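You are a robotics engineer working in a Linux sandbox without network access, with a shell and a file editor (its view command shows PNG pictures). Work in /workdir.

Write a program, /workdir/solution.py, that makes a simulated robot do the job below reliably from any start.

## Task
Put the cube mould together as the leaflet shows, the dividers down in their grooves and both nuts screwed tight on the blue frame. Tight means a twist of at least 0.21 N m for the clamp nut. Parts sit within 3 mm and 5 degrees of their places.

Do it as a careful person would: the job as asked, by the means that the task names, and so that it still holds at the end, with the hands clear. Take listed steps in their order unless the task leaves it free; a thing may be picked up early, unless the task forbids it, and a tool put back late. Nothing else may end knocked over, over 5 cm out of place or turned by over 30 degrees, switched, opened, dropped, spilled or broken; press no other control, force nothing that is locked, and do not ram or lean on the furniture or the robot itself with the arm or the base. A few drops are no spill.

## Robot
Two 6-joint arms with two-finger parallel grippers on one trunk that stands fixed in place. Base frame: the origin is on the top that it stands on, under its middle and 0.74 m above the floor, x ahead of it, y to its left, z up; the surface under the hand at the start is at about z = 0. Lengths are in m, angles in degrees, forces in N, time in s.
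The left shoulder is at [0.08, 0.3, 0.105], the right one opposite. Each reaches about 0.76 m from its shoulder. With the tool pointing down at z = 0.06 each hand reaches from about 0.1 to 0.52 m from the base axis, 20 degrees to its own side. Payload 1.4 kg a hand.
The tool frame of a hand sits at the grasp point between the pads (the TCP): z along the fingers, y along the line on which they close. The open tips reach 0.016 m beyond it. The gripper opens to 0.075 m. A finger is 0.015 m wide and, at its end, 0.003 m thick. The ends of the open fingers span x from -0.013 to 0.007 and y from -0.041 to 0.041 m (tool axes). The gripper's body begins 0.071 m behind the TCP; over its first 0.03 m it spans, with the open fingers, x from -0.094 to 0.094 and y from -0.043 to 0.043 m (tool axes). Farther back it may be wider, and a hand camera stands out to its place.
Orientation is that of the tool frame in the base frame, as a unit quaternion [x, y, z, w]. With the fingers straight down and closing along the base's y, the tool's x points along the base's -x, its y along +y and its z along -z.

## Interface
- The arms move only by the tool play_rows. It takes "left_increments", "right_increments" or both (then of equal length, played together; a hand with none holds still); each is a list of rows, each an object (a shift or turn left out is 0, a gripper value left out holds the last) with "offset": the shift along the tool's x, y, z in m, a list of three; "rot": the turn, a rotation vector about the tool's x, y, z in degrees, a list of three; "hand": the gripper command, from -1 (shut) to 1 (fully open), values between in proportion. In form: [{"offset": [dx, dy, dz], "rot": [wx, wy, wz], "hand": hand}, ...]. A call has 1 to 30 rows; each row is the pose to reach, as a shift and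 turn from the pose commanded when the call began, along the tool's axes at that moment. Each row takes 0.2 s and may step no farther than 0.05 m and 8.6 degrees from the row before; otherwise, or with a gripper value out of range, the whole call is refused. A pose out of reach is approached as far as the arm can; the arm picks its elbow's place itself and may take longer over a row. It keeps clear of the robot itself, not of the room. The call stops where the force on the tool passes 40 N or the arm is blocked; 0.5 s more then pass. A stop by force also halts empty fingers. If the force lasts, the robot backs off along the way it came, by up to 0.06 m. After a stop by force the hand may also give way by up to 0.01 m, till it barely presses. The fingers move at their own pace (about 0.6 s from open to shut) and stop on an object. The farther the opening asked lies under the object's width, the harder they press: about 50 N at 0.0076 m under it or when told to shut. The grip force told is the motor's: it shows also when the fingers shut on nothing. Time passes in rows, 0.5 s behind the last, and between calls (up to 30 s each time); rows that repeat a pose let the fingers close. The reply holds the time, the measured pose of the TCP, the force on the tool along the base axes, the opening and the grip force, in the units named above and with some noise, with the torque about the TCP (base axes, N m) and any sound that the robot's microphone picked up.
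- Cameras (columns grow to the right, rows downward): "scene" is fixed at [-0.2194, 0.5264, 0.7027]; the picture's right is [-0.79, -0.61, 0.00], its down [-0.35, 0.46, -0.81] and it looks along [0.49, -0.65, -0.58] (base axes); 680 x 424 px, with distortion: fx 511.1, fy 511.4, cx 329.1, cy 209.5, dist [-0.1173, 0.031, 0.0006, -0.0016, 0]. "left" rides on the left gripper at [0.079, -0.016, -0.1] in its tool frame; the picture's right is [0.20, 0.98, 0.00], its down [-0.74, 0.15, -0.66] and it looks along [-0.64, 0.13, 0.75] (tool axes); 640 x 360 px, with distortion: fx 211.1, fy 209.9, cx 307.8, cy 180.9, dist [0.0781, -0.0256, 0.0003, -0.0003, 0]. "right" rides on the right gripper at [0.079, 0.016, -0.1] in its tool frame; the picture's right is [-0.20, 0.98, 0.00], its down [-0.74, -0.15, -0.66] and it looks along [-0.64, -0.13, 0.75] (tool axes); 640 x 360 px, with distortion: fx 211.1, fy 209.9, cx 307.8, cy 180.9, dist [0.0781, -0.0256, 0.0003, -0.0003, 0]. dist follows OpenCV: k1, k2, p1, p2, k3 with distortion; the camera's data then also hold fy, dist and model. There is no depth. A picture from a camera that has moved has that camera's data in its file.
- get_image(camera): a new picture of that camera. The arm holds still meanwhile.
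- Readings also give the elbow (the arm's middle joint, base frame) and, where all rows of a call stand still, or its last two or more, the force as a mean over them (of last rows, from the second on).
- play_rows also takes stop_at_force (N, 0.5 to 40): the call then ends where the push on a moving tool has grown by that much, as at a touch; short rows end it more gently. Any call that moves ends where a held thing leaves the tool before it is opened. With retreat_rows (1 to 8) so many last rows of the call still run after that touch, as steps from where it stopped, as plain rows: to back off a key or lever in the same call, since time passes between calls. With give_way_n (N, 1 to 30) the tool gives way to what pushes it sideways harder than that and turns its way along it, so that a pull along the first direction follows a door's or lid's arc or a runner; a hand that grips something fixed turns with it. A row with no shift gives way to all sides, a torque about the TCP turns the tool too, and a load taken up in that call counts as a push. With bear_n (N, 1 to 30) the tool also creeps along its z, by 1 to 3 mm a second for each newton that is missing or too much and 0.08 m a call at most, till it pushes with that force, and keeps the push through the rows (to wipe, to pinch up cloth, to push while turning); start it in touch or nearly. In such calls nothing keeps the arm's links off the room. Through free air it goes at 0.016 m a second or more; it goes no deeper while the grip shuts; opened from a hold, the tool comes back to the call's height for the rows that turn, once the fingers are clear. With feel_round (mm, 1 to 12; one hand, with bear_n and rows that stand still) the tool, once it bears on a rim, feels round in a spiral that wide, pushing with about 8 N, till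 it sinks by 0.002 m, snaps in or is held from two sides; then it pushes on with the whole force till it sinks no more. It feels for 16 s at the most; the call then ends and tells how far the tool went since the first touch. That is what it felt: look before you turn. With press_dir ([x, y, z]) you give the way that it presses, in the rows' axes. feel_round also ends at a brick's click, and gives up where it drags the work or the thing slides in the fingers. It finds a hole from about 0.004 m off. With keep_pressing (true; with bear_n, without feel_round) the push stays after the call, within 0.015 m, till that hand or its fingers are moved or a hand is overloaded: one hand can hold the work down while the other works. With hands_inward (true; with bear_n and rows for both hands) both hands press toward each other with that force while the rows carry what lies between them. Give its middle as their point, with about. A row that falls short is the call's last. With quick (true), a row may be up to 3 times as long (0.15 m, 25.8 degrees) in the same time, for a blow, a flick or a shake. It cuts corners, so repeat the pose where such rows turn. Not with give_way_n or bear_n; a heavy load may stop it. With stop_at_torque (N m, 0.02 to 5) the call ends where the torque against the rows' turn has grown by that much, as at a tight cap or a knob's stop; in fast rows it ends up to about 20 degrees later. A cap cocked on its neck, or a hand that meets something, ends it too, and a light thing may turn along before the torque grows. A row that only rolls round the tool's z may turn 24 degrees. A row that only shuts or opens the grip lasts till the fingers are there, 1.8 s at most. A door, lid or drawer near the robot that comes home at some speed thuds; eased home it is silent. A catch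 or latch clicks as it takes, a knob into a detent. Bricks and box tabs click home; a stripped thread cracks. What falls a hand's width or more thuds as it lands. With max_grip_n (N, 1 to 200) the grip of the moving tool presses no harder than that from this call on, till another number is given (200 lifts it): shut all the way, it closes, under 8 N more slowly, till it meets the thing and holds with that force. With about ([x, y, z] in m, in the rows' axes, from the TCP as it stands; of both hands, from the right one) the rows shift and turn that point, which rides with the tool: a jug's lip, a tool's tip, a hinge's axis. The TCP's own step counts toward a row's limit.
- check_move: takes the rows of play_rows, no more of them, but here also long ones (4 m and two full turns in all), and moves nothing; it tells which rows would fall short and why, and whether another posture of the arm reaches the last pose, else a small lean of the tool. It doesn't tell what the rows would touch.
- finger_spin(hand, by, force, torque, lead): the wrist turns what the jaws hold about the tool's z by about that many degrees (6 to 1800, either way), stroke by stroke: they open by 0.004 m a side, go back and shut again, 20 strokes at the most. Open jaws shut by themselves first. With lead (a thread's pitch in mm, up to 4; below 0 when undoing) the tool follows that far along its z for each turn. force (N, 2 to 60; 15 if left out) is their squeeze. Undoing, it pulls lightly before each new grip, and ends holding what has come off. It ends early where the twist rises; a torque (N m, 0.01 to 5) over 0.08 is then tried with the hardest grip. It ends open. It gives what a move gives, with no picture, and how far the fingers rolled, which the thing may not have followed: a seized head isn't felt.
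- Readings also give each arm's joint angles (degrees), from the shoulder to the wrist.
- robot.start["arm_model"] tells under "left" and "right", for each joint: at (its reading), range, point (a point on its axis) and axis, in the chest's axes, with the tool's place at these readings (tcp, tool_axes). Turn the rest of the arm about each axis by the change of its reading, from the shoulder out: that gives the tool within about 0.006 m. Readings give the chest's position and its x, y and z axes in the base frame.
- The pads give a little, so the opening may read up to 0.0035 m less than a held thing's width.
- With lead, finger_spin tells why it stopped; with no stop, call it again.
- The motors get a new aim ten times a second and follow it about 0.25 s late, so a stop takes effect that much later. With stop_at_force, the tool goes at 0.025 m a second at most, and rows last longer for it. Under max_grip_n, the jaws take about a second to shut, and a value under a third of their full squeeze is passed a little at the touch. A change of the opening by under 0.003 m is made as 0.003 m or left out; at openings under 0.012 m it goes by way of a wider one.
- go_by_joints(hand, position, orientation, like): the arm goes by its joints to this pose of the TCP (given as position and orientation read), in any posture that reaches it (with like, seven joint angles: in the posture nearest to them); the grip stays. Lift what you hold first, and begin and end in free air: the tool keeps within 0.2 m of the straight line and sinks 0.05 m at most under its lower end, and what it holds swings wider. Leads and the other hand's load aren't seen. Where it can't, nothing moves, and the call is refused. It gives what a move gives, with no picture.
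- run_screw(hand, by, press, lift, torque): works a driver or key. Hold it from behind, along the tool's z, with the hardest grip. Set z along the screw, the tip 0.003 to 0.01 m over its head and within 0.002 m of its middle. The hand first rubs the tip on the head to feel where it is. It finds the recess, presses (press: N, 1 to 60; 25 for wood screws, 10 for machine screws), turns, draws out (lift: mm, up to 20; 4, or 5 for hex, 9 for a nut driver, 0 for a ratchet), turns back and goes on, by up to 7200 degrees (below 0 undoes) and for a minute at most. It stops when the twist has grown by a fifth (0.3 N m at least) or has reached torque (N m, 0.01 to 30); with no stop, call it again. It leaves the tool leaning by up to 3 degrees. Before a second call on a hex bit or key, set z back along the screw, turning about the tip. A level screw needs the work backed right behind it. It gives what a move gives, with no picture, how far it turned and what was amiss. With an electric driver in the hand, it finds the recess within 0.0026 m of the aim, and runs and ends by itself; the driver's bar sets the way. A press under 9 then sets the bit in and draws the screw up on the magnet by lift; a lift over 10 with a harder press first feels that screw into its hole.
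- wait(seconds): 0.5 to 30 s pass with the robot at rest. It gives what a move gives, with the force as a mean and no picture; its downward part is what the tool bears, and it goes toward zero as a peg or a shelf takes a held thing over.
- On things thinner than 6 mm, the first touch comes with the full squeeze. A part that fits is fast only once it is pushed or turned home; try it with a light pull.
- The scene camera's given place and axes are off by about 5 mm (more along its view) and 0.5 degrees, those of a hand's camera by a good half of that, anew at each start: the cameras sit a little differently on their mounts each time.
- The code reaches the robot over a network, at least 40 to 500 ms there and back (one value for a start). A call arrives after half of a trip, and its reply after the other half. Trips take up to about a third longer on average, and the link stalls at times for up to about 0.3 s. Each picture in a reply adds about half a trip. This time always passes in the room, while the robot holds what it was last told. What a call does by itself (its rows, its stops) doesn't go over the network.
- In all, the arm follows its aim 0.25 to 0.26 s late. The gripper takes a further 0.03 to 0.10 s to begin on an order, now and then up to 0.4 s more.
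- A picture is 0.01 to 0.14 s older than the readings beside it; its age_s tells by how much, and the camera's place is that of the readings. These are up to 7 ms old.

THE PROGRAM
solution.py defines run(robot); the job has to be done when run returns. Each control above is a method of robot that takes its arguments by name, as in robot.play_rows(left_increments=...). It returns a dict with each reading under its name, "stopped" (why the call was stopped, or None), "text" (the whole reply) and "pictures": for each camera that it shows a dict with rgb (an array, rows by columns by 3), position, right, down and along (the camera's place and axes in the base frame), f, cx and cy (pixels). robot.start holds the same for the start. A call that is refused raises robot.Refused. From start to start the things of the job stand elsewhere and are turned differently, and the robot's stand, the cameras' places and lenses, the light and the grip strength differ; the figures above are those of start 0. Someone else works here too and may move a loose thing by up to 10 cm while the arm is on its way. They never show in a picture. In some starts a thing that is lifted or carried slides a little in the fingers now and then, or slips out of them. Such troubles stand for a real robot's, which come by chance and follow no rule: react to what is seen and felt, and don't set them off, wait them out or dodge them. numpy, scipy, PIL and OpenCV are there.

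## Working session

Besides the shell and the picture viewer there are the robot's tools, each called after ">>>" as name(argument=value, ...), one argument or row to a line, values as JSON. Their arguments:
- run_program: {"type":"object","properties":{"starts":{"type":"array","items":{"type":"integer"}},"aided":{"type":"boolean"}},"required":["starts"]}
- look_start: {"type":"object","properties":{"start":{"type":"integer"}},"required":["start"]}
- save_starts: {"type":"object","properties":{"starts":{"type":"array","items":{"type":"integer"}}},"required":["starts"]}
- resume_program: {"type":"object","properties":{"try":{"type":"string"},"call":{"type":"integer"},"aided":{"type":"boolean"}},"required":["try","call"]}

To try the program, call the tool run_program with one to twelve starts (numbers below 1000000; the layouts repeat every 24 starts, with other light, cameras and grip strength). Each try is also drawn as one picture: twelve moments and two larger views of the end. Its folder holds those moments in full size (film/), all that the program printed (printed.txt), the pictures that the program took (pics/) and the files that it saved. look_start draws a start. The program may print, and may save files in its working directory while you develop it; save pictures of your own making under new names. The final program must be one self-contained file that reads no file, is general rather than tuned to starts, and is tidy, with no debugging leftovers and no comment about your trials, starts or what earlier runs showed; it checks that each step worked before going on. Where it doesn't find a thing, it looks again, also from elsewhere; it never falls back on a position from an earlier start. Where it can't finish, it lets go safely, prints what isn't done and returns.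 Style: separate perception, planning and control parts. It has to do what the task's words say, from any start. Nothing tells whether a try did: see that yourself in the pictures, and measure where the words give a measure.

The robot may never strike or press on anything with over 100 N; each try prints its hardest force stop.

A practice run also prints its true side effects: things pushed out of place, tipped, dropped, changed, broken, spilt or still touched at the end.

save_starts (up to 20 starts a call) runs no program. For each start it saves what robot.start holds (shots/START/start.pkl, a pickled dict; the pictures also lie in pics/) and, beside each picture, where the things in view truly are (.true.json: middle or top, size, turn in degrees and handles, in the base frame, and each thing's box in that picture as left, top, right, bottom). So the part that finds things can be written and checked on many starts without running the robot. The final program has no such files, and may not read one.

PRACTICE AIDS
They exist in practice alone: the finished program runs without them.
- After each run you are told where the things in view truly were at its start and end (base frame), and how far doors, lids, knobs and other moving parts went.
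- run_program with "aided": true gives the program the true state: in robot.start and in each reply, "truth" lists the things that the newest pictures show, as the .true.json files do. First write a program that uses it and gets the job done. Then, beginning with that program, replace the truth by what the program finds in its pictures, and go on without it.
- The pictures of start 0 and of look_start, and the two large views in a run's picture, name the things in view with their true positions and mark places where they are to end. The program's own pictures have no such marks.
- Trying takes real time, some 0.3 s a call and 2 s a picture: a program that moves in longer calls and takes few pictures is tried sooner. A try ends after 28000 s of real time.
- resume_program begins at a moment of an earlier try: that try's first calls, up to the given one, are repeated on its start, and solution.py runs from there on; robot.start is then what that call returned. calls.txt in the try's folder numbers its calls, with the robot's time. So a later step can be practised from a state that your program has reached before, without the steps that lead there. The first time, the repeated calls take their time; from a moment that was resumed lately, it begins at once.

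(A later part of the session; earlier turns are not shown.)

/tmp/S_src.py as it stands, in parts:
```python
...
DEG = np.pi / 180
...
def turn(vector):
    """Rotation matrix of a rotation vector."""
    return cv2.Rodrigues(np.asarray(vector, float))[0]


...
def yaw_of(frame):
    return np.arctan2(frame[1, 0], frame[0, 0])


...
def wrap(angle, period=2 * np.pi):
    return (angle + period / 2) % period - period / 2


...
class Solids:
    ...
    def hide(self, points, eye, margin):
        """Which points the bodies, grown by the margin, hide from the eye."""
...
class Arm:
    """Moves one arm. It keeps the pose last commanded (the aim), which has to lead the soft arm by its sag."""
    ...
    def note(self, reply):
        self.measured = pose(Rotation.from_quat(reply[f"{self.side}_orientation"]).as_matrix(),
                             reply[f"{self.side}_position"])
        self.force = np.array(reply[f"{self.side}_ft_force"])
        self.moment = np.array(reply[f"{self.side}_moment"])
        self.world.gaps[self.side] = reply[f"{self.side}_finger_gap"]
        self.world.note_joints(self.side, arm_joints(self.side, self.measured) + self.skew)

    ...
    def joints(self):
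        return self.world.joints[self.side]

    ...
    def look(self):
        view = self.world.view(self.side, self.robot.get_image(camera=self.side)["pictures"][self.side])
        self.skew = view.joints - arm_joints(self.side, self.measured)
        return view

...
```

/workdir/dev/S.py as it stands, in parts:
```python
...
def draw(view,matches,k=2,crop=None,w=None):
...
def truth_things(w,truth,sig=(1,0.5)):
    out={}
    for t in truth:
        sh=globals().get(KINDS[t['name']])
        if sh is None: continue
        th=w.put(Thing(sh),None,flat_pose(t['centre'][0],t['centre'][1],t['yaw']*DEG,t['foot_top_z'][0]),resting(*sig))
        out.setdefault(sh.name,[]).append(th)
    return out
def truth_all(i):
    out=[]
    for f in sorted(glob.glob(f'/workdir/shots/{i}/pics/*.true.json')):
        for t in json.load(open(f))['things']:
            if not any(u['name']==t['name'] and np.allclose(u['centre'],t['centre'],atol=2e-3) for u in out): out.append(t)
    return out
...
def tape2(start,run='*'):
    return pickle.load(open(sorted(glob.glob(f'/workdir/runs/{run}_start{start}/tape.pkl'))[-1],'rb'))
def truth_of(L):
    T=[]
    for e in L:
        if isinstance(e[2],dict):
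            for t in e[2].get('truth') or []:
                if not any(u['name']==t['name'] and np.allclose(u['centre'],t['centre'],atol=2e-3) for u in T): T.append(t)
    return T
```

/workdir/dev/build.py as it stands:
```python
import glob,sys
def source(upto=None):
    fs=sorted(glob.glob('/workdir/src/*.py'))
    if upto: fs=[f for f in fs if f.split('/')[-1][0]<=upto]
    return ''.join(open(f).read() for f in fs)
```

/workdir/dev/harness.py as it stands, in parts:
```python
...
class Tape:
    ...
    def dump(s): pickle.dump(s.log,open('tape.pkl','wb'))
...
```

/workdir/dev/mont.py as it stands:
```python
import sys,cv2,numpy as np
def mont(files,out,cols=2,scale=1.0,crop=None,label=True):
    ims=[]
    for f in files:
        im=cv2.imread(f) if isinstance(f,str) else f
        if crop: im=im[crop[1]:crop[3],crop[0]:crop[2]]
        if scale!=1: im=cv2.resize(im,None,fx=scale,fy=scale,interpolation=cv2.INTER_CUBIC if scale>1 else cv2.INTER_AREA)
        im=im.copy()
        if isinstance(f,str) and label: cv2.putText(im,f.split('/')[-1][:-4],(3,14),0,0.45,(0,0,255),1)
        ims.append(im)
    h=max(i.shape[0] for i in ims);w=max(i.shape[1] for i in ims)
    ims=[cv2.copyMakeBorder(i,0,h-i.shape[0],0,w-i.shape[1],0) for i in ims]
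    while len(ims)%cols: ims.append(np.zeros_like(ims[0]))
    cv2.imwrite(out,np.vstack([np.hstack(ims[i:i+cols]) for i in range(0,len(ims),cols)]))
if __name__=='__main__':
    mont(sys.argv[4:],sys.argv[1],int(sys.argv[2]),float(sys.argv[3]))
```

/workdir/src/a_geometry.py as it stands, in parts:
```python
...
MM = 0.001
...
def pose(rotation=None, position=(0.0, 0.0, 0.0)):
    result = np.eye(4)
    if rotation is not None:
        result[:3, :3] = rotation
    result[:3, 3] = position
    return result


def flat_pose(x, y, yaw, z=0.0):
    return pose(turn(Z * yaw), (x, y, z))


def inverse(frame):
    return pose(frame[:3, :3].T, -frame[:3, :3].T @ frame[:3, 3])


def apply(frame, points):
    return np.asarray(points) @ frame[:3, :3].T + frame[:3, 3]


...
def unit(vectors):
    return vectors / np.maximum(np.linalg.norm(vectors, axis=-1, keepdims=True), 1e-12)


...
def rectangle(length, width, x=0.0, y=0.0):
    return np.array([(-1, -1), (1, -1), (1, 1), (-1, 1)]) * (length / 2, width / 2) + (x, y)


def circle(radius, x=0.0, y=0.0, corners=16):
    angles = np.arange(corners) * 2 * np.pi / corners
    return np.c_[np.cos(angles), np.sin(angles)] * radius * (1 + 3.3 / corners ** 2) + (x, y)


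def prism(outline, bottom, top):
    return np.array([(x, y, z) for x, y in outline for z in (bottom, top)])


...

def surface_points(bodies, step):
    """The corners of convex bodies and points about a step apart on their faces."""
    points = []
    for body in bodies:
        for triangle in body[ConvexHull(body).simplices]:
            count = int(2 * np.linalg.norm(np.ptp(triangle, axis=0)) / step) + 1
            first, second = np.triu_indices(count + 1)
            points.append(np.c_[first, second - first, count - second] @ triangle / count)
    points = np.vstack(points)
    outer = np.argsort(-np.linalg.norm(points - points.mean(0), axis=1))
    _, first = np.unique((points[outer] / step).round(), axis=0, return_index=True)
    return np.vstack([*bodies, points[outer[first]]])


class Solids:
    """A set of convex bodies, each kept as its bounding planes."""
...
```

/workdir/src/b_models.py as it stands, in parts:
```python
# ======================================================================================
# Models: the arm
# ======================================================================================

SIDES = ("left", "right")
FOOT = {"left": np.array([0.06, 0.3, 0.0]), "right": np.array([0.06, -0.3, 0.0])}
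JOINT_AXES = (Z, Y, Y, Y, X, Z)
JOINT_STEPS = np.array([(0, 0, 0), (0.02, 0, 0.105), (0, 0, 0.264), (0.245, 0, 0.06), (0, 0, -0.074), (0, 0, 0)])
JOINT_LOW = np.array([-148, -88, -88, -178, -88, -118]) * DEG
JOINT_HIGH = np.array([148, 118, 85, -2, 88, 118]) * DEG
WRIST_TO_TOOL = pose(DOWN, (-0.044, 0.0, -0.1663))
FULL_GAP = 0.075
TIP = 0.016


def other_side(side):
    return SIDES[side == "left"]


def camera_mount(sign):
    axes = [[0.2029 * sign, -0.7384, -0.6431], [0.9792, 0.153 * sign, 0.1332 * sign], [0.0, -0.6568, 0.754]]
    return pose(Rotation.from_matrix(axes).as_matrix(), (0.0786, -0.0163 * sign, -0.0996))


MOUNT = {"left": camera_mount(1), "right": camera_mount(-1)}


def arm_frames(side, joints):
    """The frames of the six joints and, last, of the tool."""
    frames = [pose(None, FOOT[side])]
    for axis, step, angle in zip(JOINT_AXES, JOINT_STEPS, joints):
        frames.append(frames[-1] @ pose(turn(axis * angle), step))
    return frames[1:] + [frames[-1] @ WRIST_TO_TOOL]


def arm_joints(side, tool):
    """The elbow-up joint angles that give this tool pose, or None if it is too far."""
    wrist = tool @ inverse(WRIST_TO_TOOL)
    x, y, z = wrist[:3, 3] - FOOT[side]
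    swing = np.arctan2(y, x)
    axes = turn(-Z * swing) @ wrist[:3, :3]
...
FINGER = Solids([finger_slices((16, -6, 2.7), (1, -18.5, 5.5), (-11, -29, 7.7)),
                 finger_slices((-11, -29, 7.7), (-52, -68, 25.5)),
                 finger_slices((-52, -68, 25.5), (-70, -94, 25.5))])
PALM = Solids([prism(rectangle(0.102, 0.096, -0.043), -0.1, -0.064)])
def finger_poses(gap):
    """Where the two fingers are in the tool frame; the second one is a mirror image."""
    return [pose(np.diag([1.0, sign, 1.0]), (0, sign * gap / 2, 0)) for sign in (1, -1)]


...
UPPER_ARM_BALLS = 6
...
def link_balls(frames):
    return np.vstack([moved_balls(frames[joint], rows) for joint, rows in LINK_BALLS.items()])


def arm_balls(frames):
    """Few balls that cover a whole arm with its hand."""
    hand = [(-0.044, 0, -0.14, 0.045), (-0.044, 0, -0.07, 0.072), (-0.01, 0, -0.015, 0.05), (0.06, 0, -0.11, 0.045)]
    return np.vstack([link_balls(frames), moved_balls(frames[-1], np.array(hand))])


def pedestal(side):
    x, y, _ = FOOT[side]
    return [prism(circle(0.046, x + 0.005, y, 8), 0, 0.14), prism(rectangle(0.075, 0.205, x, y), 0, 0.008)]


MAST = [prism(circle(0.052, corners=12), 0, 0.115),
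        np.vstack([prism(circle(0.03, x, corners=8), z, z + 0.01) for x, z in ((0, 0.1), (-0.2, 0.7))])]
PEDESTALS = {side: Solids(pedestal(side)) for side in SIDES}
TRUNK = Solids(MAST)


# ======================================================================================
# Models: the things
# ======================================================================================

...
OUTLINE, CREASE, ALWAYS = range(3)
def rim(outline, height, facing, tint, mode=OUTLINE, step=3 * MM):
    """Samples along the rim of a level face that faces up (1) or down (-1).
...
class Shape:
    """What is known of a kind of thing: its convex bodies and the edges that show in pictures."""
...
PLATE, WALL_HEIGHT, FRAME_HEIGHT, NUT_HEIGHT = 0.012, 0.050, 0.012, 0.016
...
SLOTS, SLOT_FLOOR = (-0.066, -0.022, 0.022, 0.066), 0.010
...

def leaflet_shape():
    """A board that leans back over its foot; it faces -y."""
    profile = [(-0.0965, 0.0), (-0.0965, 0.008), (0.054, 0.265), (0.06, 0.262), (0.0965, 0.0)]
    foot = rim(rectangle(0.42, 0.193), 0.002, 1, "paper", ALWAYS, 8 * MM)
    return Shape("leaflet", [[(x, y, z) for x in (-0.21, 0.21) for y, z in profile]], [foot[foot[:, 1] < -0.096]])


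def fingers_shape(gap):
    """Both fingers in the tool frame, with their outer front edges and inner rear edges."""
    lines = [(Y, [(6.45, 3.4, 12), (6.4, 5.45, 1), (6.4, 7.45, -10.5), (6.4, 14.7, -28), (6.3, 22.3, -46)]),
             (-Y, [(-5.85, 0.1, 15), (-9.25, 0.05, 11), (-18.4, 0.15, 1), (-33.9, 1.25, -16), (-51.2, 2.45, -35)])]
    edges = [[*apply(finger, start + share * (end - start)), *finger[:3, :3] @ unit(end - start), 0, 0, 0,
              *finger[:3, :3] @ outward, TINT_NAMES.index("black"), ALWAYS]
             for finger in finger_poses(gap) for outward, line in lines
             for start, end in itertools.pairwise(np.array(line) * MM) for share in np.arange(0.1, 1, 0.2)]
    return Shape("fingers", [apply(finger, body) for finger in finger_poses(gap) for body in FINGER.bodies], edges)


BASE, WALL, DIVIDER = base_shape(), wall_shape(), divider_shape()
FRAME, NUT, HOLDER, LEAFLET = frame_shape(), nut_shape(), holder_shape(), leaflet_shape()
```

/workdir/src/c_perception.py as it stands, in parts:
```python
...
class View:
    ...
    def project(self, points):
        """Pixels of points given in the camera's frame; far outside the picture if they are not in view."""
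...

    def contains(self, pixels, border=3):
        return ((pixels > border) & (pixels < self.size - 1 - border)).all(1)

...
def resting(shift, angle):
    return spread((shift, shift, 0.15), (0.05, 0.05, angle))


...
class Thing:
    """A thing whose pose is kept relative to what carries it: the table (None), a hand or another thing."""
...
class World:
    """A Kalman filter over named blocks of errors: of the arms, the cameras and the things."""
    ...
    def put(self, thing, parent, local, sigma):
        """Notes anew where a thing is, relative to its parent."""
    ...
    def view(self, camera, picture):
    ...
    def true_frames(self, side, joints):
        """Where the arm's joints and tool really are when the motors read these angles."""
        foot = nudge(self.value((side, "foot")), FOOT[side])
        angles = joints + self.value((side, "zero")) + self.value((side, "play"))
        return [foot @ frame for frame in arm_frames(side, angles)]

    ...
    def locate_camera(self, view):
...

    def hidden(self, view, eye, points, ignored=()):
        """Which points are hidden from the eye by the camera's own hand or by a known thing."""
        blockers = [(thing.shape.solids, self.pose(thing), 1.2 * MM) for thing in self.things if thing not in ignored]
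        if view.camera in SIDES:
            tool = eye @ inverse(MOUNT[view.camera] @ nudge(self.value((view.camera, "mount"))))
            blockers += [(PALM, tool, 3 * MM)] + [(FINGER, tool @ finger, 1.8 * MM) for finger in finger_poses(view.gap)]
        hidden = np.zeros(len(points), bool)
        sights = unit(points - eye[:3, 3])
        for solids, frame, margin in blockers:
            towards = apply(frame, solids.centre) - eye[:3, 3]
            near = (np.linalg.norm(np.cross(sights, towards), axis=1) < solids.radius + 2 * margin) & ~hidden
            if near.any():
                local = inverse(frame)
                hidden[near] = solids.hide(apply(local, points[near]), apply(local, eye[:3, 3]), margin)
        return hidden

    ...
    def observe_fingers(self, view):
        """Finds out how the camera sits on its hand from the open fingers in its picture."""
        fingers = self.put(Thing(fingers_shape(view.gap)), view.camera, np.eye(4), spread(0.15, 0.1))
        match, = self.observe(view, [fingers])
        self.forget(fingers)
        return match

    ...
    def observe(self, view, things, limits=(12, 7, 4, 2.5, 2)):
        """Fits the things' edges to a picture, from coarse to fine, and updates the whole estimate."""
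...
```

```bash
cd /workdir && python3 - <<'E'
p='src/b_models.py';s=open(p).read()
old=s[s.index('MAST = ['):s.index('# ====',s.index('MAST = ['))]
new='''PEDESTALS = {side: Solids(pedestal(side)) for side in SIDES}
TRUNK = Solids([prism(circle(0.052, corners=12), 0, 0.115),
                np.vstack([prism(circle(0.028, x, corners=8), z, z + 0.01) for x, z in ((0, 0.1), (-0.165, 0.54))]),
                prism(circle(0.03, -0.16, corners=8), 0.54, 0.64), prism(rectangle(0.11, 0.17, -0.13), 0.615, 0.71)])


'''
s=s.replace(old,new);open(p,'w').write(s)
p='src/a_geometry.py';s=open(p).read()
s=s.replace('''def surface_points(''','''def balls_hide(rows, points, eye):
    """Which points the balls hide from the eye."""
    sights, towards = unit(points - eye), rows[:, :3] - eye
    along = sights @ towards.T
    between = (along > 0) & (along < np.linalg.norm(points - eye, axis=1)[:, None])
    return (between & ((towards ** 2).sum(1) - along ** 2 < rows[:, 3] ** 2)).any(1)


def surface_points(''');open(p,'w').write(s)
p='src/c_perception.py';s=open(p).read()
old=s[s.index('    def hidden(self'):s.index('        sights = unit(points - eye')]
new='''    def hidden(self, view, eye, points, ignored=(), margin=1.2 * MM):
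        """Which points are hidden from the eye by the robot or by a known thing."""
        blockers = [(thing.shape.solids, self.pose(thing), margin) for thing in self.things if thing not in ignored]
        blockers += [(solids, np.eye(4), margin + 5 * MM) for solids in (TRUNK, *PEDESTALS.values())]
        hidden = np.zeros(len(points), bool)
        for side in SIDES:
            frames = self.true_frames(side, self.joints[side])
            if side == view.camera:
                blockers += [(FINGER, frames[-1] @ finger, margin + 0.6 * MM) for finger in finger_poses(view.gap)]
                blockers += [(PALM, frames[-1], margin + 2 * MM)]
            rows = link_balls(frames)[:UPPER_ARM_BALLS] if side == view.camera else arm_balls(frames)
            hidden |= balls_hide(rows + (0, 0, 0, margin + 6 * MM), points, eye[:3, 3])
'''
s=s.replace(old,new);open(p,'w').write(s)
E
cat >> dev/S.py <<'E'
class Fake: pass
def replay(s,run='*'):
    """yields (world, things, view) for each picture of a calibration tape, with true things"""
    L=tape2(s,run);R=Fake();R.start=L[0][2];w=World();arms={d:Arm(R,w,d) for d in SIDES}
    T=truth_of(L)
    if not any(t['name']=='leaflet' for t in T): T+=[t for t in truth_all(s%24) if t['name']=='leaflet']
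    th=truth_things(w,[t for t in T if t['name']!='mould divider'])
    th['divider']=[w.put(Thing(DIVIDER),th['holder'][0],flat_pose(x,0,0,SLOT_FLOOR),resting(.5,.5)) for x in SLOTS]
    v=w.view('scene',R.start['pictures']['scene']);yield w,th,v,0
    k={d:0 for d in SIDES}
    for n,(name,kw,rep) in enumerate(L):
        if name=='play_rows':
            for a in arms.values(): a.note(rep)
        elif name=='get_image':
            c=kw['camera'];v=w.view(c,rep['pictures'][c])
            if c in SIDES:
                arms[c].skew=v.joints-arm_joints(c,arms[c].measured)
                v.m=w.observe(v,th['base'],(35,22,12,7,4,2.5,2) if k[c]<2 else (12,7,4,2.5,2));w.observe_fingers(v);k[c]+=1
            yield w,th,v,n
E
cat > /tmp/a.py <<'E'
exec(open('/workdir/dev/S.py').read())
pts={'base':[(x,y,.012) for x in np.linspace(-.09,.09,7) for y in (-.03,0,.03)],'wall':[(x,.001,.05) for x in np.linspace(-.075,.075,14)],
 'frame':[(x,y,.012) for x in np.linspace(-.09,.09,7) for y in (-.033,.033)],'nut':[(x,y,.016) for x in (-.006,.006) for y in (-.006,.006)],
 'divider':[(0,y,z) for y in (-.02,0,.02) for z in (.03,.04)],'leaflet':[(x,-.0965+.585*z,z+.004) for x in (-.2,.2,0.1) for z in (.02,.1,.24)],
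 'holder':[(x,y,.01) for x in (-.084,-.044,0,.044,.084) for y in (-.033,0,.033)],'flank':[(x,y,z) for x in (-.056,0,.056) for y in (-.008,.008) for z in (.015,.035)]}
D={k:[] for k in list(pts)+['wood']};ims=[];sh=[]
for s in range(24,48):
    sh.append([])
    for w,th,v,n in replay(s):
        if v.camera=='scene' and n: w.observe(v,th['base']+th['frame'])
        if v.camera in SIDES: sh[-1].append(f'{v.m[0].share:.2f}')
        eye=w.locate_camera(v)[0]
        if not n: continue
        for k,p in pts.items():
            for t in th['wall' if k=='flank' else k]:
                P=apply(w.pose(t),p);px=v.project(apply(inverse(eye),P));ok=v.contains(px)&~w.hidden(v,eye,P,[t],4*MM)
                if v.camera!='scene': ok&=np.linalg.norm(P-eye[:3,3],axis=1)<0.45
                D[k]+=[(*v.colours[int(y+.5),int(x+.5)],v.camera=='scene') for x,y in px[ok]]
        P=np.c_[np.random.uniform(.1,.45,60),np.random.uniform(-.4,.3,60),np.zeros(60)];px=v.project(apply(inverse(eye),P));ok=v.contains(px)&~w.hidden(v,eye,P,[],12*MM)
        D['wood']+=[(*v.colours[int(y+.5),int(x+.5)],v.camera=='scene') for x,y in px[ok]]
        if v.camera=='scene' and s in (25,26,28,31) or (s in (27,33) and n in (7,18)):
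            g=np.stack(np.meshgrid(np.arange(0,v.size[0],2.),np.arange(0,v.size[1],2.)),-1)
            r=cv2.undistortPoints(g.reshape(-1,1,2),np.array([[v.focal[0],0,v.centre[0]],[0,v.focal[1],v.centre[1]],[0,0,1]]),v.lens)[:,0]
            r=np.c_[r,np.ones(len(r))]@eye[:3,:3].T;P=eye[:3,3]+r*(eye[2,3]/np.maximum(-r[:,2:],.2))
            h=w.hidden(v,eye,P,[],4*MM).reshape(g.shape[:2]).astype(np.uint8)
            im=draw(v,[],1);cs,_=cv2.findContours(cv2.resize(h,tuple(v.size),interpolation=0),cv2.RETR_LIST,cv2.CHAIN_APPROX_NONE);im=np.ascontiguousarray(im);cv2.drawContours(im,cs,-1,(0,0,255),1);ims.append(im)
for s,x in zip(range(24,48),sh): print(s,*x)
pickle.dump(D,open('/tmp/D.pkl','wb'))
mont(ims[:6],'/workdir/pics/m.png',3)
for k,d in D.items():
    d=np.array(d);L=d[:,:3].mean(1);B=(d[:,2]-d[:,0])/(L+.05);G=(d[:,1]-(d[:,0]+d[:,2])/2)/(L+.05)
    for sc in (1,0):
        m=d[:,3]==sc;print(f'{k:8}',sc,m.sum(),'L',np.percentile(L[m],[2,15,50,85,98]).round(2),'B',np.percentile(B[m],[2,15,50,85,98]).round(2),'G',np.percentile(G[m],[5,50,95]).round(2))
E
python3 /tmp/a.py
```

```text
24 1.00 0.99 0.99 0.99 1.00 1.00 1.00 1.00
25 0.98 1.00 1.00 0.98 1.00 0.97 1.00 1.00
26 1.00 0.99 0.99 0.88
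27 1.00 0.95 0.98 1.00 0.99 0.99 0.99 0.98
28 1.00 1.00 0.99 0.98 1.00 0.70 0.74 0.87
29 1.00 1.00 0.99 0.99 1.00 0.90 1.00 0.98
30 1.00 1.00 1.00 0.99 0.99 1.00 1.00 0.92
31 1.00 1.00 1.00 0.98 1.00 1.00 0.99 1.00
32 1.00 0.99 1.00 0.99 1.00 0.78 1.00 0.99
33 1.00 1.00 1.00 1.00 0.98 1.00 0.99 0.99
34 1.00 1.00 1.00 1.00 0.99 1.00 0.99 1.00
35 1.00 1.00 1.00 0.99 0.99 1.00 0.99 1.00
36 1.00 0.99 1.00 1.00 1.00 1.00 0.67 1.00
37 1.00 1.00 0.99 1.00
38 1.00 1.00 1.00 1.00 0.92 0.99 1.00 1.00
39 0.99 1.00 1.00 0.97 0.99 0.97 1.00 1.00
40 1.00 1.00 1.00 0.97 1.00 1.00 1.00 1.00
41 1.00 1.00 1.00 1.00 1.00 0.58 0.65 0.81
42 1.00 1.00 1.00 1.00 0.99 1.00 0.99 0.99
43 1.00 0.99 0.99 0.99 1.00 0.99 0.93 0.93
44 1.00 1.00 1.00 0.99 0.99 0.99 1.00 1.00
45 1.00 1.00 1.00 1.00 1.00 1.00 0.72 0.80
46 1.00 1.00 0.99 1.00 1.00 0.99 0.99 0.99
47 0.99 0.99 0.99 1.00 0.99 0.99 1.00 0.91
base     1 376 L [0.28 0.31 0.33 0.4  0.49] B [0.3  0.38 0.42 0.44 0.47] G [-0.11 -0.08 -0.05]
base     0 3831 L [0.29 0.33 0.39 0.47 0.69] B [0.33 0.38 0.43 0.46 0.72] G [-0.11 -0.08 -0.05]
wall     1 415 L [0.77 0.92 1.09 1.23 1.31] B [0.25 0.37 0.42 0.44 0.46] G [-0.1  -0.08 -0.05]
wall     0 609 L [0.63 0.93 1.17 1.39 1.89] B [0.13 0.38 0.43 0.47 0.69] G [-0.1  -0.08 -0.05]
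frame    1 267 L [0.61 0.65 0.71 0.76 0.81] B [0.85 1.03 1.2  1.3  1.33] G [-0.29 -0.26 -0.21]
frame    0 225 L [0.61 0.67 0.74 0.82 0.89] B [0.93 1.13 1.23 1.29 1.35] G [-0.29 -0.26 -0.23]
nut      1 127 L [0.15 0.2  0.25 0.32 0.79] B [-0.4   0.03  0.24  0.36  0.4 ] G [-0.1  -0.05  0.07]
nut      0 527 L [0.2  0.25 0.33 0.43 0.78] B [0.03 0.26 0.35 0.41 0.46] G [-0.1  -0.07 -0.01]
divider  1 400 L [0.13 0.17 0.27 0.49 0.66] B [-1.33 -1.06 -0.79 -0.36 -0.16] G [0.06 0.17 0.3 ]
divider  0 731 L [0.16 0.23 0.34 0.41 0.46] B [-1.05 -0.93 -0.82 -0.63 -0.36] G [0.07 0.17 0.23]
leaflet  1 183 L [0.98 1.17 1.27 1.39 1.54] B [0.25 0.29 0.33 0.35 0.38] G [-0.08 -0.06 -0.05]
leaflet  0 282 L [0.88 1.11 1.26 1.38 1.48] B [0.22 0.26 0.29 0.33 0.47] G [-0.07 -0.06 -0.03]
holder   1 136 L [0.2  0.33 0.45 0.54 0.59] B [0.1  0.24 0.41 0.47 0.5 ] G [-0.11 -0.08 -0.04]
holder   0 315 L [0.32 0.42 0.52 0.6  0.66] B [0.27 0.41 0.46 0.48 0.51] G [-0.11 -0.09 -0.06]
flank    1 353 L [0.45 0.56 0.72 1.13 1.31] B [-0.07 -0.01  0.11  0.42  0.45] G [-0.09 -0.03  0.01]
flank    0 541 L [0.43 0.54 0.66 1.06 1.49] B [-0.09 -0.04  0.03  0.4   0.47] G [-0.09 -0.01  0.03]
wood     1 471 L [0.71 0.83 0.94 1.03 1.11] B [-0.1  -0.05 -0.02  0.01  0.03] G [-0.01  0.    0.02]
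wood     0 1591 L [0.7  0.82 0.95 1.06 1.16] B [-0.1  -0.05 -0.01  0.02  0.33] G [-0.02  0.    0.03]
```

View /workdir/pics/m.png

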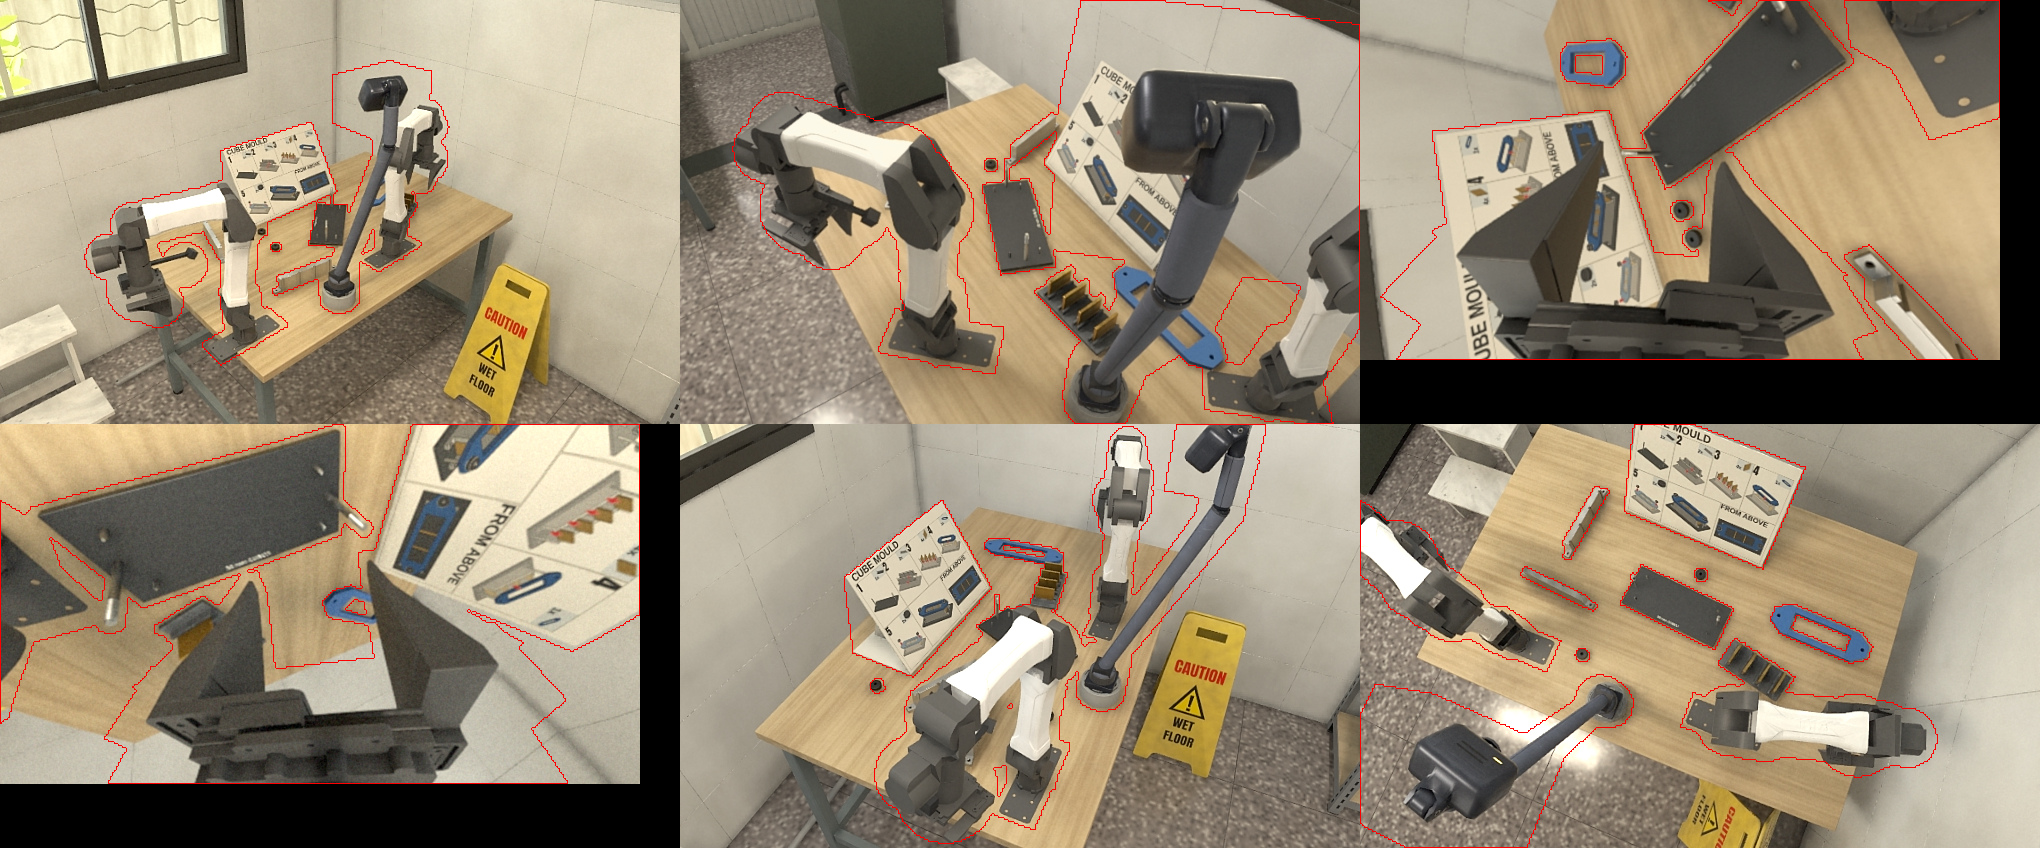

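```bash
cd /workdir && cat > /tmp/a.py <<'E'
exec(open('/workdir/dev/S.py').read())
ims=[]
for s in (34,31,27,33):
    g=replay(s);next(g);w,th,v,n=next(g);w.observe(v,th['base']+th['frame']);eye=w.locate_camera(v)[0]
    xs=np.arange(-.23,.23,.001);zs=np.arange(.28,-.02,-.001)
    P=np.stack(np.broadcast_arrays(xs[None],-.0965+.585*(zs[:,None]-.008),zs[:,None]),-1).reshape(-1,3)
    px=v.project(apply(inverse(eye)@w.pose(th['leaflet'][0]),P)).reshape(len(zs),len(xs),2).astype(np.float32)
    im=cv2.remap(np.ascontiguousarray(draw(v,[],1)),px,None,cv2.INTER_LINEAR)
    for x in np.arange(-.2,.21,.05):
        for z in np.arange(0,.28,.05): cv2.circle(im,(int((x+.23)*1000),int((.28-z)*1000)),2,(0,0,255),-1)
    ims.append(im)
mont(ims,'/workdir/pics/m.png',4)
E
python3 /tmp/a.py
```

```text
(no output)
```

View /workdir/pics/m.png

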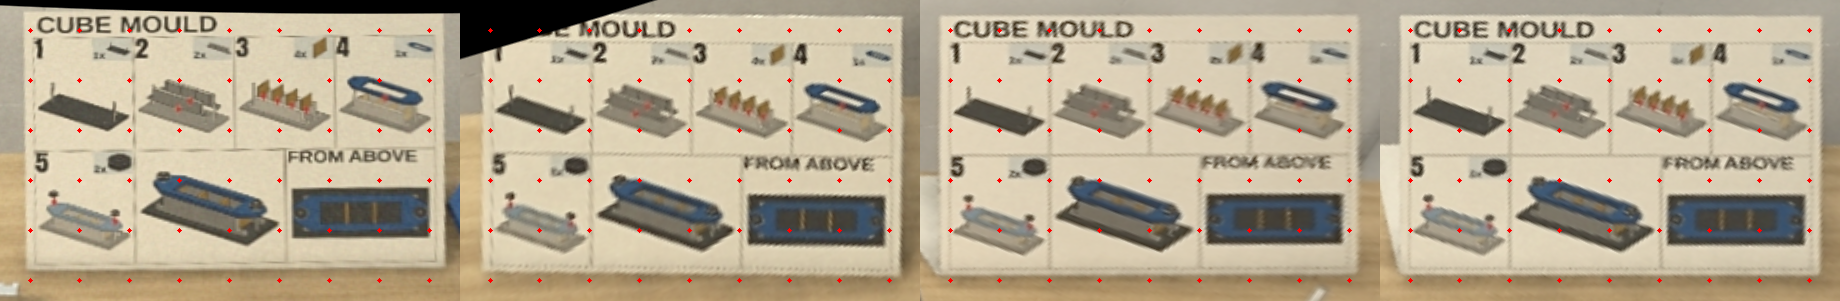

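```bash
cd /workdir && python3 - <<'E'
p='src/b_models.py';s=open(p).read()
s=s.replace("prism(rectangle(0.11, 0.17, -0.13), 0.615, 0.71)","prism(rectangle(0.085, 0.135, -0.122), 0.62, 0.7)")
old=s[s.index('def leaflet_shape'):s.index('def fingers_shape')]
new='''BOARD = pose(turn(X * 59.7 * DEG), (0.0, -0.0965, 0.008))
BOARD_WIDTH, BOARD_HEIGHT = 0.42, 0.297
TOP_VIEW = (0.137, 0.057, 0.126, 0.061)


def leaflet_shape():
    """A board that leans back over its foot and faces -y, with a dark picture of the mould from above."""
    profile = [(-0.0965, 0.0), (-0.0965, 0.008), (0.054, 0.265), (0.06, 0.262), (0.0965, 0.0)]
    border = rim(rectangle(BOARD_WIDTH, BOARD_HEIGHT, 0, BOARD_HEIGHT / 2 - 0.003), 0, 1, "paper", CREASE, 10 * MM)
    edges = np.vstack([border[border[:, 1] < 0.1], rim(rectangle(*TOP_VIEW), 0, 1, "black", CREASE, 6 * MM)])
    edges[:, :12] = (edges[:, :12].reshape(-1, 3) @ BOARD[:3, :3].T).reshape(-1, 12)
    edges[:, :3] += BOARD[:3, 3]
    return Shape("leaflet", [[(x, y, z) for x in (-BOARD_WIDTH / 2, BOARD_WIDTH / 2) for y, z in profile]], [edges])


'''
s=s.replace(old,new);open(p,'w').write(s)
open('src/d_search.py','w').write('''# ======================================================================================
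# Perception: finding things on the table
# ======================================================================================

CELL = 4 * MM
WOOD, DARK, LIGHT, BLUE, BRASS = 1, 2, 4, 8, 16
TABLE_X, TABLE_Y = np.arange(-0.2, 0.96, CELL), np.arange(-0.96, 0.92, CELL)
GOOD_SCORE = 0.42


class Pattern:
    """How a thing that rests in a certain way looks: probes on it, and probes on the bare table round it.

    A group of probes is a tuple of points (x, y), the heights at one of which they show, and their colours.
    """

    def __init__(self, shape, rest, yaws, on, around):
        self.shape, self.rest, self.yaws, self.parts = shape, rest, np.array(yaws) * DEG, (on, around)


def lattice(xs, ys):
    return np.stack(np.meshgrid(xs, ys, indexing="ij"), axis=-1).reshape(-1, 2)


def some(points, count):
    return points[np.random.default_rng(0).permutation(len(points))[:count]]


def resting_pattern(shape, colours, yaws, rotation=np.eye(3), height=0.0):
    rest = pose(rotation, Z * -(shape.solids.corners @ rotation[2]).min())
    bodies = sorted((apply(rest, body) for body in shape.solids.bodies), key=lambda body: -body[:, 2].max())
    low, high = np.vstack(bodies).min(0) - 0.014, np.vstack(bodies).max(0) + 0.014
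    points = lattice(np.arange(low[0], high[0], 2 * MM), np.arange(low[1], high[1], 2 * MM))
    outside, tops = np.full(len(points), np.inf), np.zeros(len(points))
    for body in bodies:
        distance = Solids([prism(body[:, :2], -1, 1)]).distance(np.c_[points, np.zeros(len(points))])
        tops[(distance < -4.5 * MM) & (outside > 0)] = round(body[:, 2].max(), 3)
        outside = np.minimum(outside, distance)
    levels = np.unique(tops[tops > 0])
    on = [(some(points[tops == level], round(60 * np.mean(tops[tops > 0] == level))), (level,), colours)
          for level in levels]
    around = some(points[(outside > 5 * MM) & (outside < 12 * MM)], 60)
    return Pattern(shape, rest, yaws, on, [(around, (0.0, max(height, levels.max())), WOOD)])


def leaflet_pattern():
    def row(xs, up, colours):
        points = apply(BOARD, [(x, up, 0) for x in xs])
        return points[:, :2], (points[0, 2],), colours
    across, picture = np.linspace(-0.2, 0.2, 11), np.linspace(0.07, 0.185, 10)
    on = [row(across, 0.01, LIGHT), row(across[[0, 1, 2, 3, 5, 6, 10]], 0.128, LIGHT), row(across[6:], 0.275, LIGHT),
          row(picture, 0.042, DARK | BLUE), row(picture, 0.08, DARK | BLUE),
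          row(np.linspace(-0.06, 0.03, 8), 0.07, DARK | BLUE), row(np.linspace(-0.175, -0.115, 5), 0.185, DARK)]
    return Pattern(LEAFLET, np.eye(4), range(0, 360, 3), on, [(lattice(across, (-0.108, -0.118)), (0.0,), WOOD)])


HALF_TURN = range(0, 180, 3)
STANDING = {LEAFLET: leaflet_pattern(),
            BASE: resting_pattern(BASE, DARK, HALF_TURN),
            FRAME: resting_pattern(FRAME, BLUE, HALF_TURN),
            HOLDER: resting_pattern(HOLDER, DARK | BRASS, HALF_TURN, height=SLOT_FLOOR + WALL_HEIGHT),
            WALL: resting_pattern(WALL, LIGHT, HALF_TURN),
            NUT: resting_pattern(NUT, DARK, [0])}


class Overview:
    """A picture laid out over the table, without the parts that the robot and the known things hide."""

    def __init__(self, world, view):
        self.view, self.eye, self.maps = view, world.locate_camera(view)[0], {}
        colours = cv2.GaussianBlur(view.colours, (0, 0), 0.6)
        light = colours.mean(2)
        cool = (colours[..., 2] - colours[..., 0]) / (light + 0.05)
        self.kinds = np.select([cool > 0.8, cool < -0.3, light < 0.36, cool < 0.18, light < 0.7],
                               [BLUE, BRASS, DARK, WOOD, DARK], LIGHT)
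        pixels = lattice(np.arange(1, view.size[0], 3.0), np.arange(1, view.size[1], 3.0))
        rays = view.rays(pixels) @ self.eye[:3, :3].T
        points = self.eye[:3, 3] + rays * self.eye[2, 3] / np.maximum(-rays[:, 2:], 0.05)
        clear = ~world.hidden(view, self.eye, points, margin=3 * MM) & (-unit(rays)[:, 2] > 0.33)
        clear = clear.reshape(len(np.unique(pixels[:, 0])), -1).T
        self.clear = cv2.resize(clear.astype(np.float32), tuple(view.size))

    def sample(self, image, points):
        pixels = self.view.project(apply(inverse(self.eye), points)).astype(np.float32)
        return cv2.remap(image, pixels.reshape(-1, len(TABLE_Y) if len(points) > 30000 else 1, 2), None, cv2.INTER_LINEAR)

    def shows(self, points):
        """Which points of the table show in the picture."""
        return self.sample(self.clear, points).ravel() > 0.9

    def evidence(self, heights, colours):
        """A map of the table: 1 where these colours show at one of the heights, negative where others do, else 0."""
        if (heights, colours) not in self.maps:
            image = np.where(self.kinds & colours, 1, -1.5).astype(np.float32) * self.clear
            cells = lattice(TABLE_X, TABLE_Y)
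            layers = [self.sample(image, np.c_[cells, np.full(len(cells), height)]) for height in heights]
            self.maps[heights, colours] = np.max(layers, axis=0)
        return self.maps[heights, colours]

    def best_place(self, pattern):
        """The score and the pose at which a pattern fits best."""
        groups = [[(points, self.evidence(heights, colours)) for points, heights, colours in part]
                  for part in pattern.parts]
        border = int(max(np.linalg.norm(points, axis=1).max() for part in groups for points, _ in part) / CELL) + 2
        rows, columns = len(TABLE_X) - 2 * border, len(TABLE_Y) - 2 * border
        best = (0.0, None)
        for yaw in pattern.yaws:
            score = np.ones((rows, columns), np.float32)
            for part in groups:
                total = np.zeros_like(score)
                for points, evidence in part:
                    for row, column in (points @ turn(Z * yaw)[:2, :2].T / CELL).round().astype(int) + border:
                        total += evidence[row:row + rows, column:column + columns]
                score *= np.maximum(total, 0) / sum(len(points) for points, _ in part)
            row, column = np.unravel_index(score.argmax(), score.shape)
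            if np.sqrt(score[row, column]) > best[0]:
                best = np.sqrt(score[row, column]), flat_pose(TABLE_X[row + border], TABLE_Y[column + border], yaw)
        return best
''')
p='src/c_perception.py';s=open(p).read()
s=s.replace('''    def contains(self''','''    def rays(self, pixels):
        """The directions in the camera's frame in which these pixels look."""
        flat = cv2.undistortPoints(((pixels - self.centre) / self.focal)[:, None], np.eye(3), self.lens)
        return np.c_[flat[:, 0], np.ones(len(pixels))]

    def contains(self''');open(p,'w').write(s)
E
cat > /tmp/a.py <<'E'
exec(open('/workdir/dev/S.py').read())
cv2.setNumThreads(1)
R=[]
for s in range(int(sys.argv[1]),int(sys.argv[2])):
    for w,th,v,n in replay(s):
        if n>12: break
        allt=list(w.things)
        for shape in STANDING:
            # hide only things of earlier kinds, as a search in order would
            order=list(STANDING);before=order[:order.index(shape)]
            w.things=[t for t in allt if t.shape in before or (t.shape is DIVIDER and HOLDER in before)]
            left=list(th[shape.name])
            for k in range(len(left)):
                t0=time.time();sc,P=Overview(w,v).best_place(STANDING[shape]);dt=time.time()-t0
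                if P is None: break
                t=min(left,key=lambda t:np.linalg.norm(w.pose(t)[:2,3]-P[:2,3]))
                d=np.linalg.norm(w.pose(t)[:2,3]-P[:2,3])/MM;a=wrap(yaw_of(P)-yaw_of(w.pose(t)),np.pi*(2 if shape is LEAFLET else 1))/DEG*(shape is not NUT)
                R.append((s,n,v.camera,shape.name,sc,d,a,dt,P[:2,3]))
                if d>30: break
                left.remove(t);w.things.append(t)
        w.things=allt
pickle.dump(R,open(f'/tmp/R{sys.argv[1]}.pkl','wb'))
E
export OMP_NUM_THREADS=1 OPENBLAS_NUM_THREADS=1; time (python3 /tmp/a.py 24 36 & python3 /tmp/a.py 36 48; wait)
cat > /tmp/b.py <<'E'
import pickle,numpy as np
R=pickle.load(open('/tmp/R24.pkl','rb'))+pickle.load(open('/tmp/R36.pkl','rb'))
for k in ('leaflet','base','frame','holder','wall','nut'):
  for sc in (True,False):
    r=[x for x in R if x[3]==k and (x[2]=='scene')==sc];good=[x for x in r if x[5]<30 and abs(x[6])<10];bad=[x for x in r if not(x[5]<30 and abs(x[6])<10)]
    g=[x for x in good if x[4]>.42]
    print(k,'scene' if sc else 'hand',len(r),'good>.42:',len(g),'starts',len({x[0] for x in g}),'d',np.percentile([x[5] for x in g],[50,100]).round(0),'a',np.abs([x[6] for x in g]).max().round(0),'t',np.mean([x[7] for x in r]).round(2),'bad',[(x[0],x[1],round(float(x[4]),2),int(x[5])) for x in sorted(bad,key=lambda x:-x[4])[:4]])
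E
python3 /tmp/b.py
```

```text
leaflet scene 46 good>.42: 36 starts 20 d [13. 30.] a 8.0 t 0.38 bad [(25, 5, 0.82, 36), (36, 0, 0.58, 732), (36, 5, 0.52, 747), (28, 0, 0.47, 670)]
leaflet hand 70 good>.42: 37 starts 22 d [11. 30.] a 10.0 t 0.37 bad [(31, 9, 0.55, 35), (25, 9, 0.51, 27), (41, 9, 0.47, 25), (28, 11, 0.46, 31)]
base scene 46 good>.42: 37 starts 21 d [11. 27.] a 3.0 t 0.27 bad [(35, 5, 0.51, 9), (45, 0, 0.44, 593), (45, 5, 0.44, 593), (38, 0, 0.39, 19)]
base hand 70 good>.42: 69 starts 23 d [ 4. 28.] a 7.0 t 0.27 bad [(35, 11, 0.03, 539)]
frame scene 43 good>.42: 33 starts 19 d [ 9. 26.] a 2.0 t 0.27 bad [(28, 0, 0.27, 232), (26, 0, 0.24, 220), (26, 5, 0.24, 220), (29, 0, 0.06, 107)]
frame hand 59 good>.42: 29 starts 18 d [ 4. 15.] a 3.0 t 0.27 bad [(37, 12, 0.35, 23), (29, 7, 0.33, 21), (46, 11, 0.29, 216), (30, 11, 0.28, 138)]
holder scene 46 good>.42: 33 starts 19 d [12. 28.] a 10.0 t 0.32 bad [(24, 0, 0.91, 30), (32, 5, 0.82, 33), (26, 0, 0.8, 8), (26, 5, 0.77, 8)]
holder hand 69 good>.42: 28 starts 19 d [13. 25.] a 10.0 t 0.32 bad [(44, 9, 0.91, 8), (45, 9, 0.78, 65), (42, 7, 0.77, 22), (24, 11, 0.76, 6)]
wall scene 82 good>.42: 53 starts 18 d [11. 30.] a 5.0 t 0.3 bad [(36, 0, 0.89, 45), (46, 0, 0.84, 767), (46, 5, 0.84, 871), (35, 5, 0.84, 924)]
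wall hand 81 good>.42: 17 starts 14 d [ 6. 17.] a 6.0 t 0.32 bad [(34, 7, 0.86, 845), (44, 11, 0.86, 810), (30, 7, 0.85, 833), (24, 7, 0.85, 847)]
nut scene 86 good>.42: 64 starts 22 d [10. 24.] a 0.0 t 0.11 bad [(25, 0, 0.79, 91), (25, 5, 0.79, 91), (45, 0, 0.73, 240), (45, 5, 0.68, 240)]
nut hand 117 good>.42: 61 starts 20 d [ 6. 28.] a 0.0 t 0.11 bad [(32, 9, 1.0, 420), (30, 11, 0.99, 445), (41, 11, 0.98, 372), (42, 9, 0.92, 330)]
real	1m59.945s
user	3m45.454s
sys	0m9.903s
```

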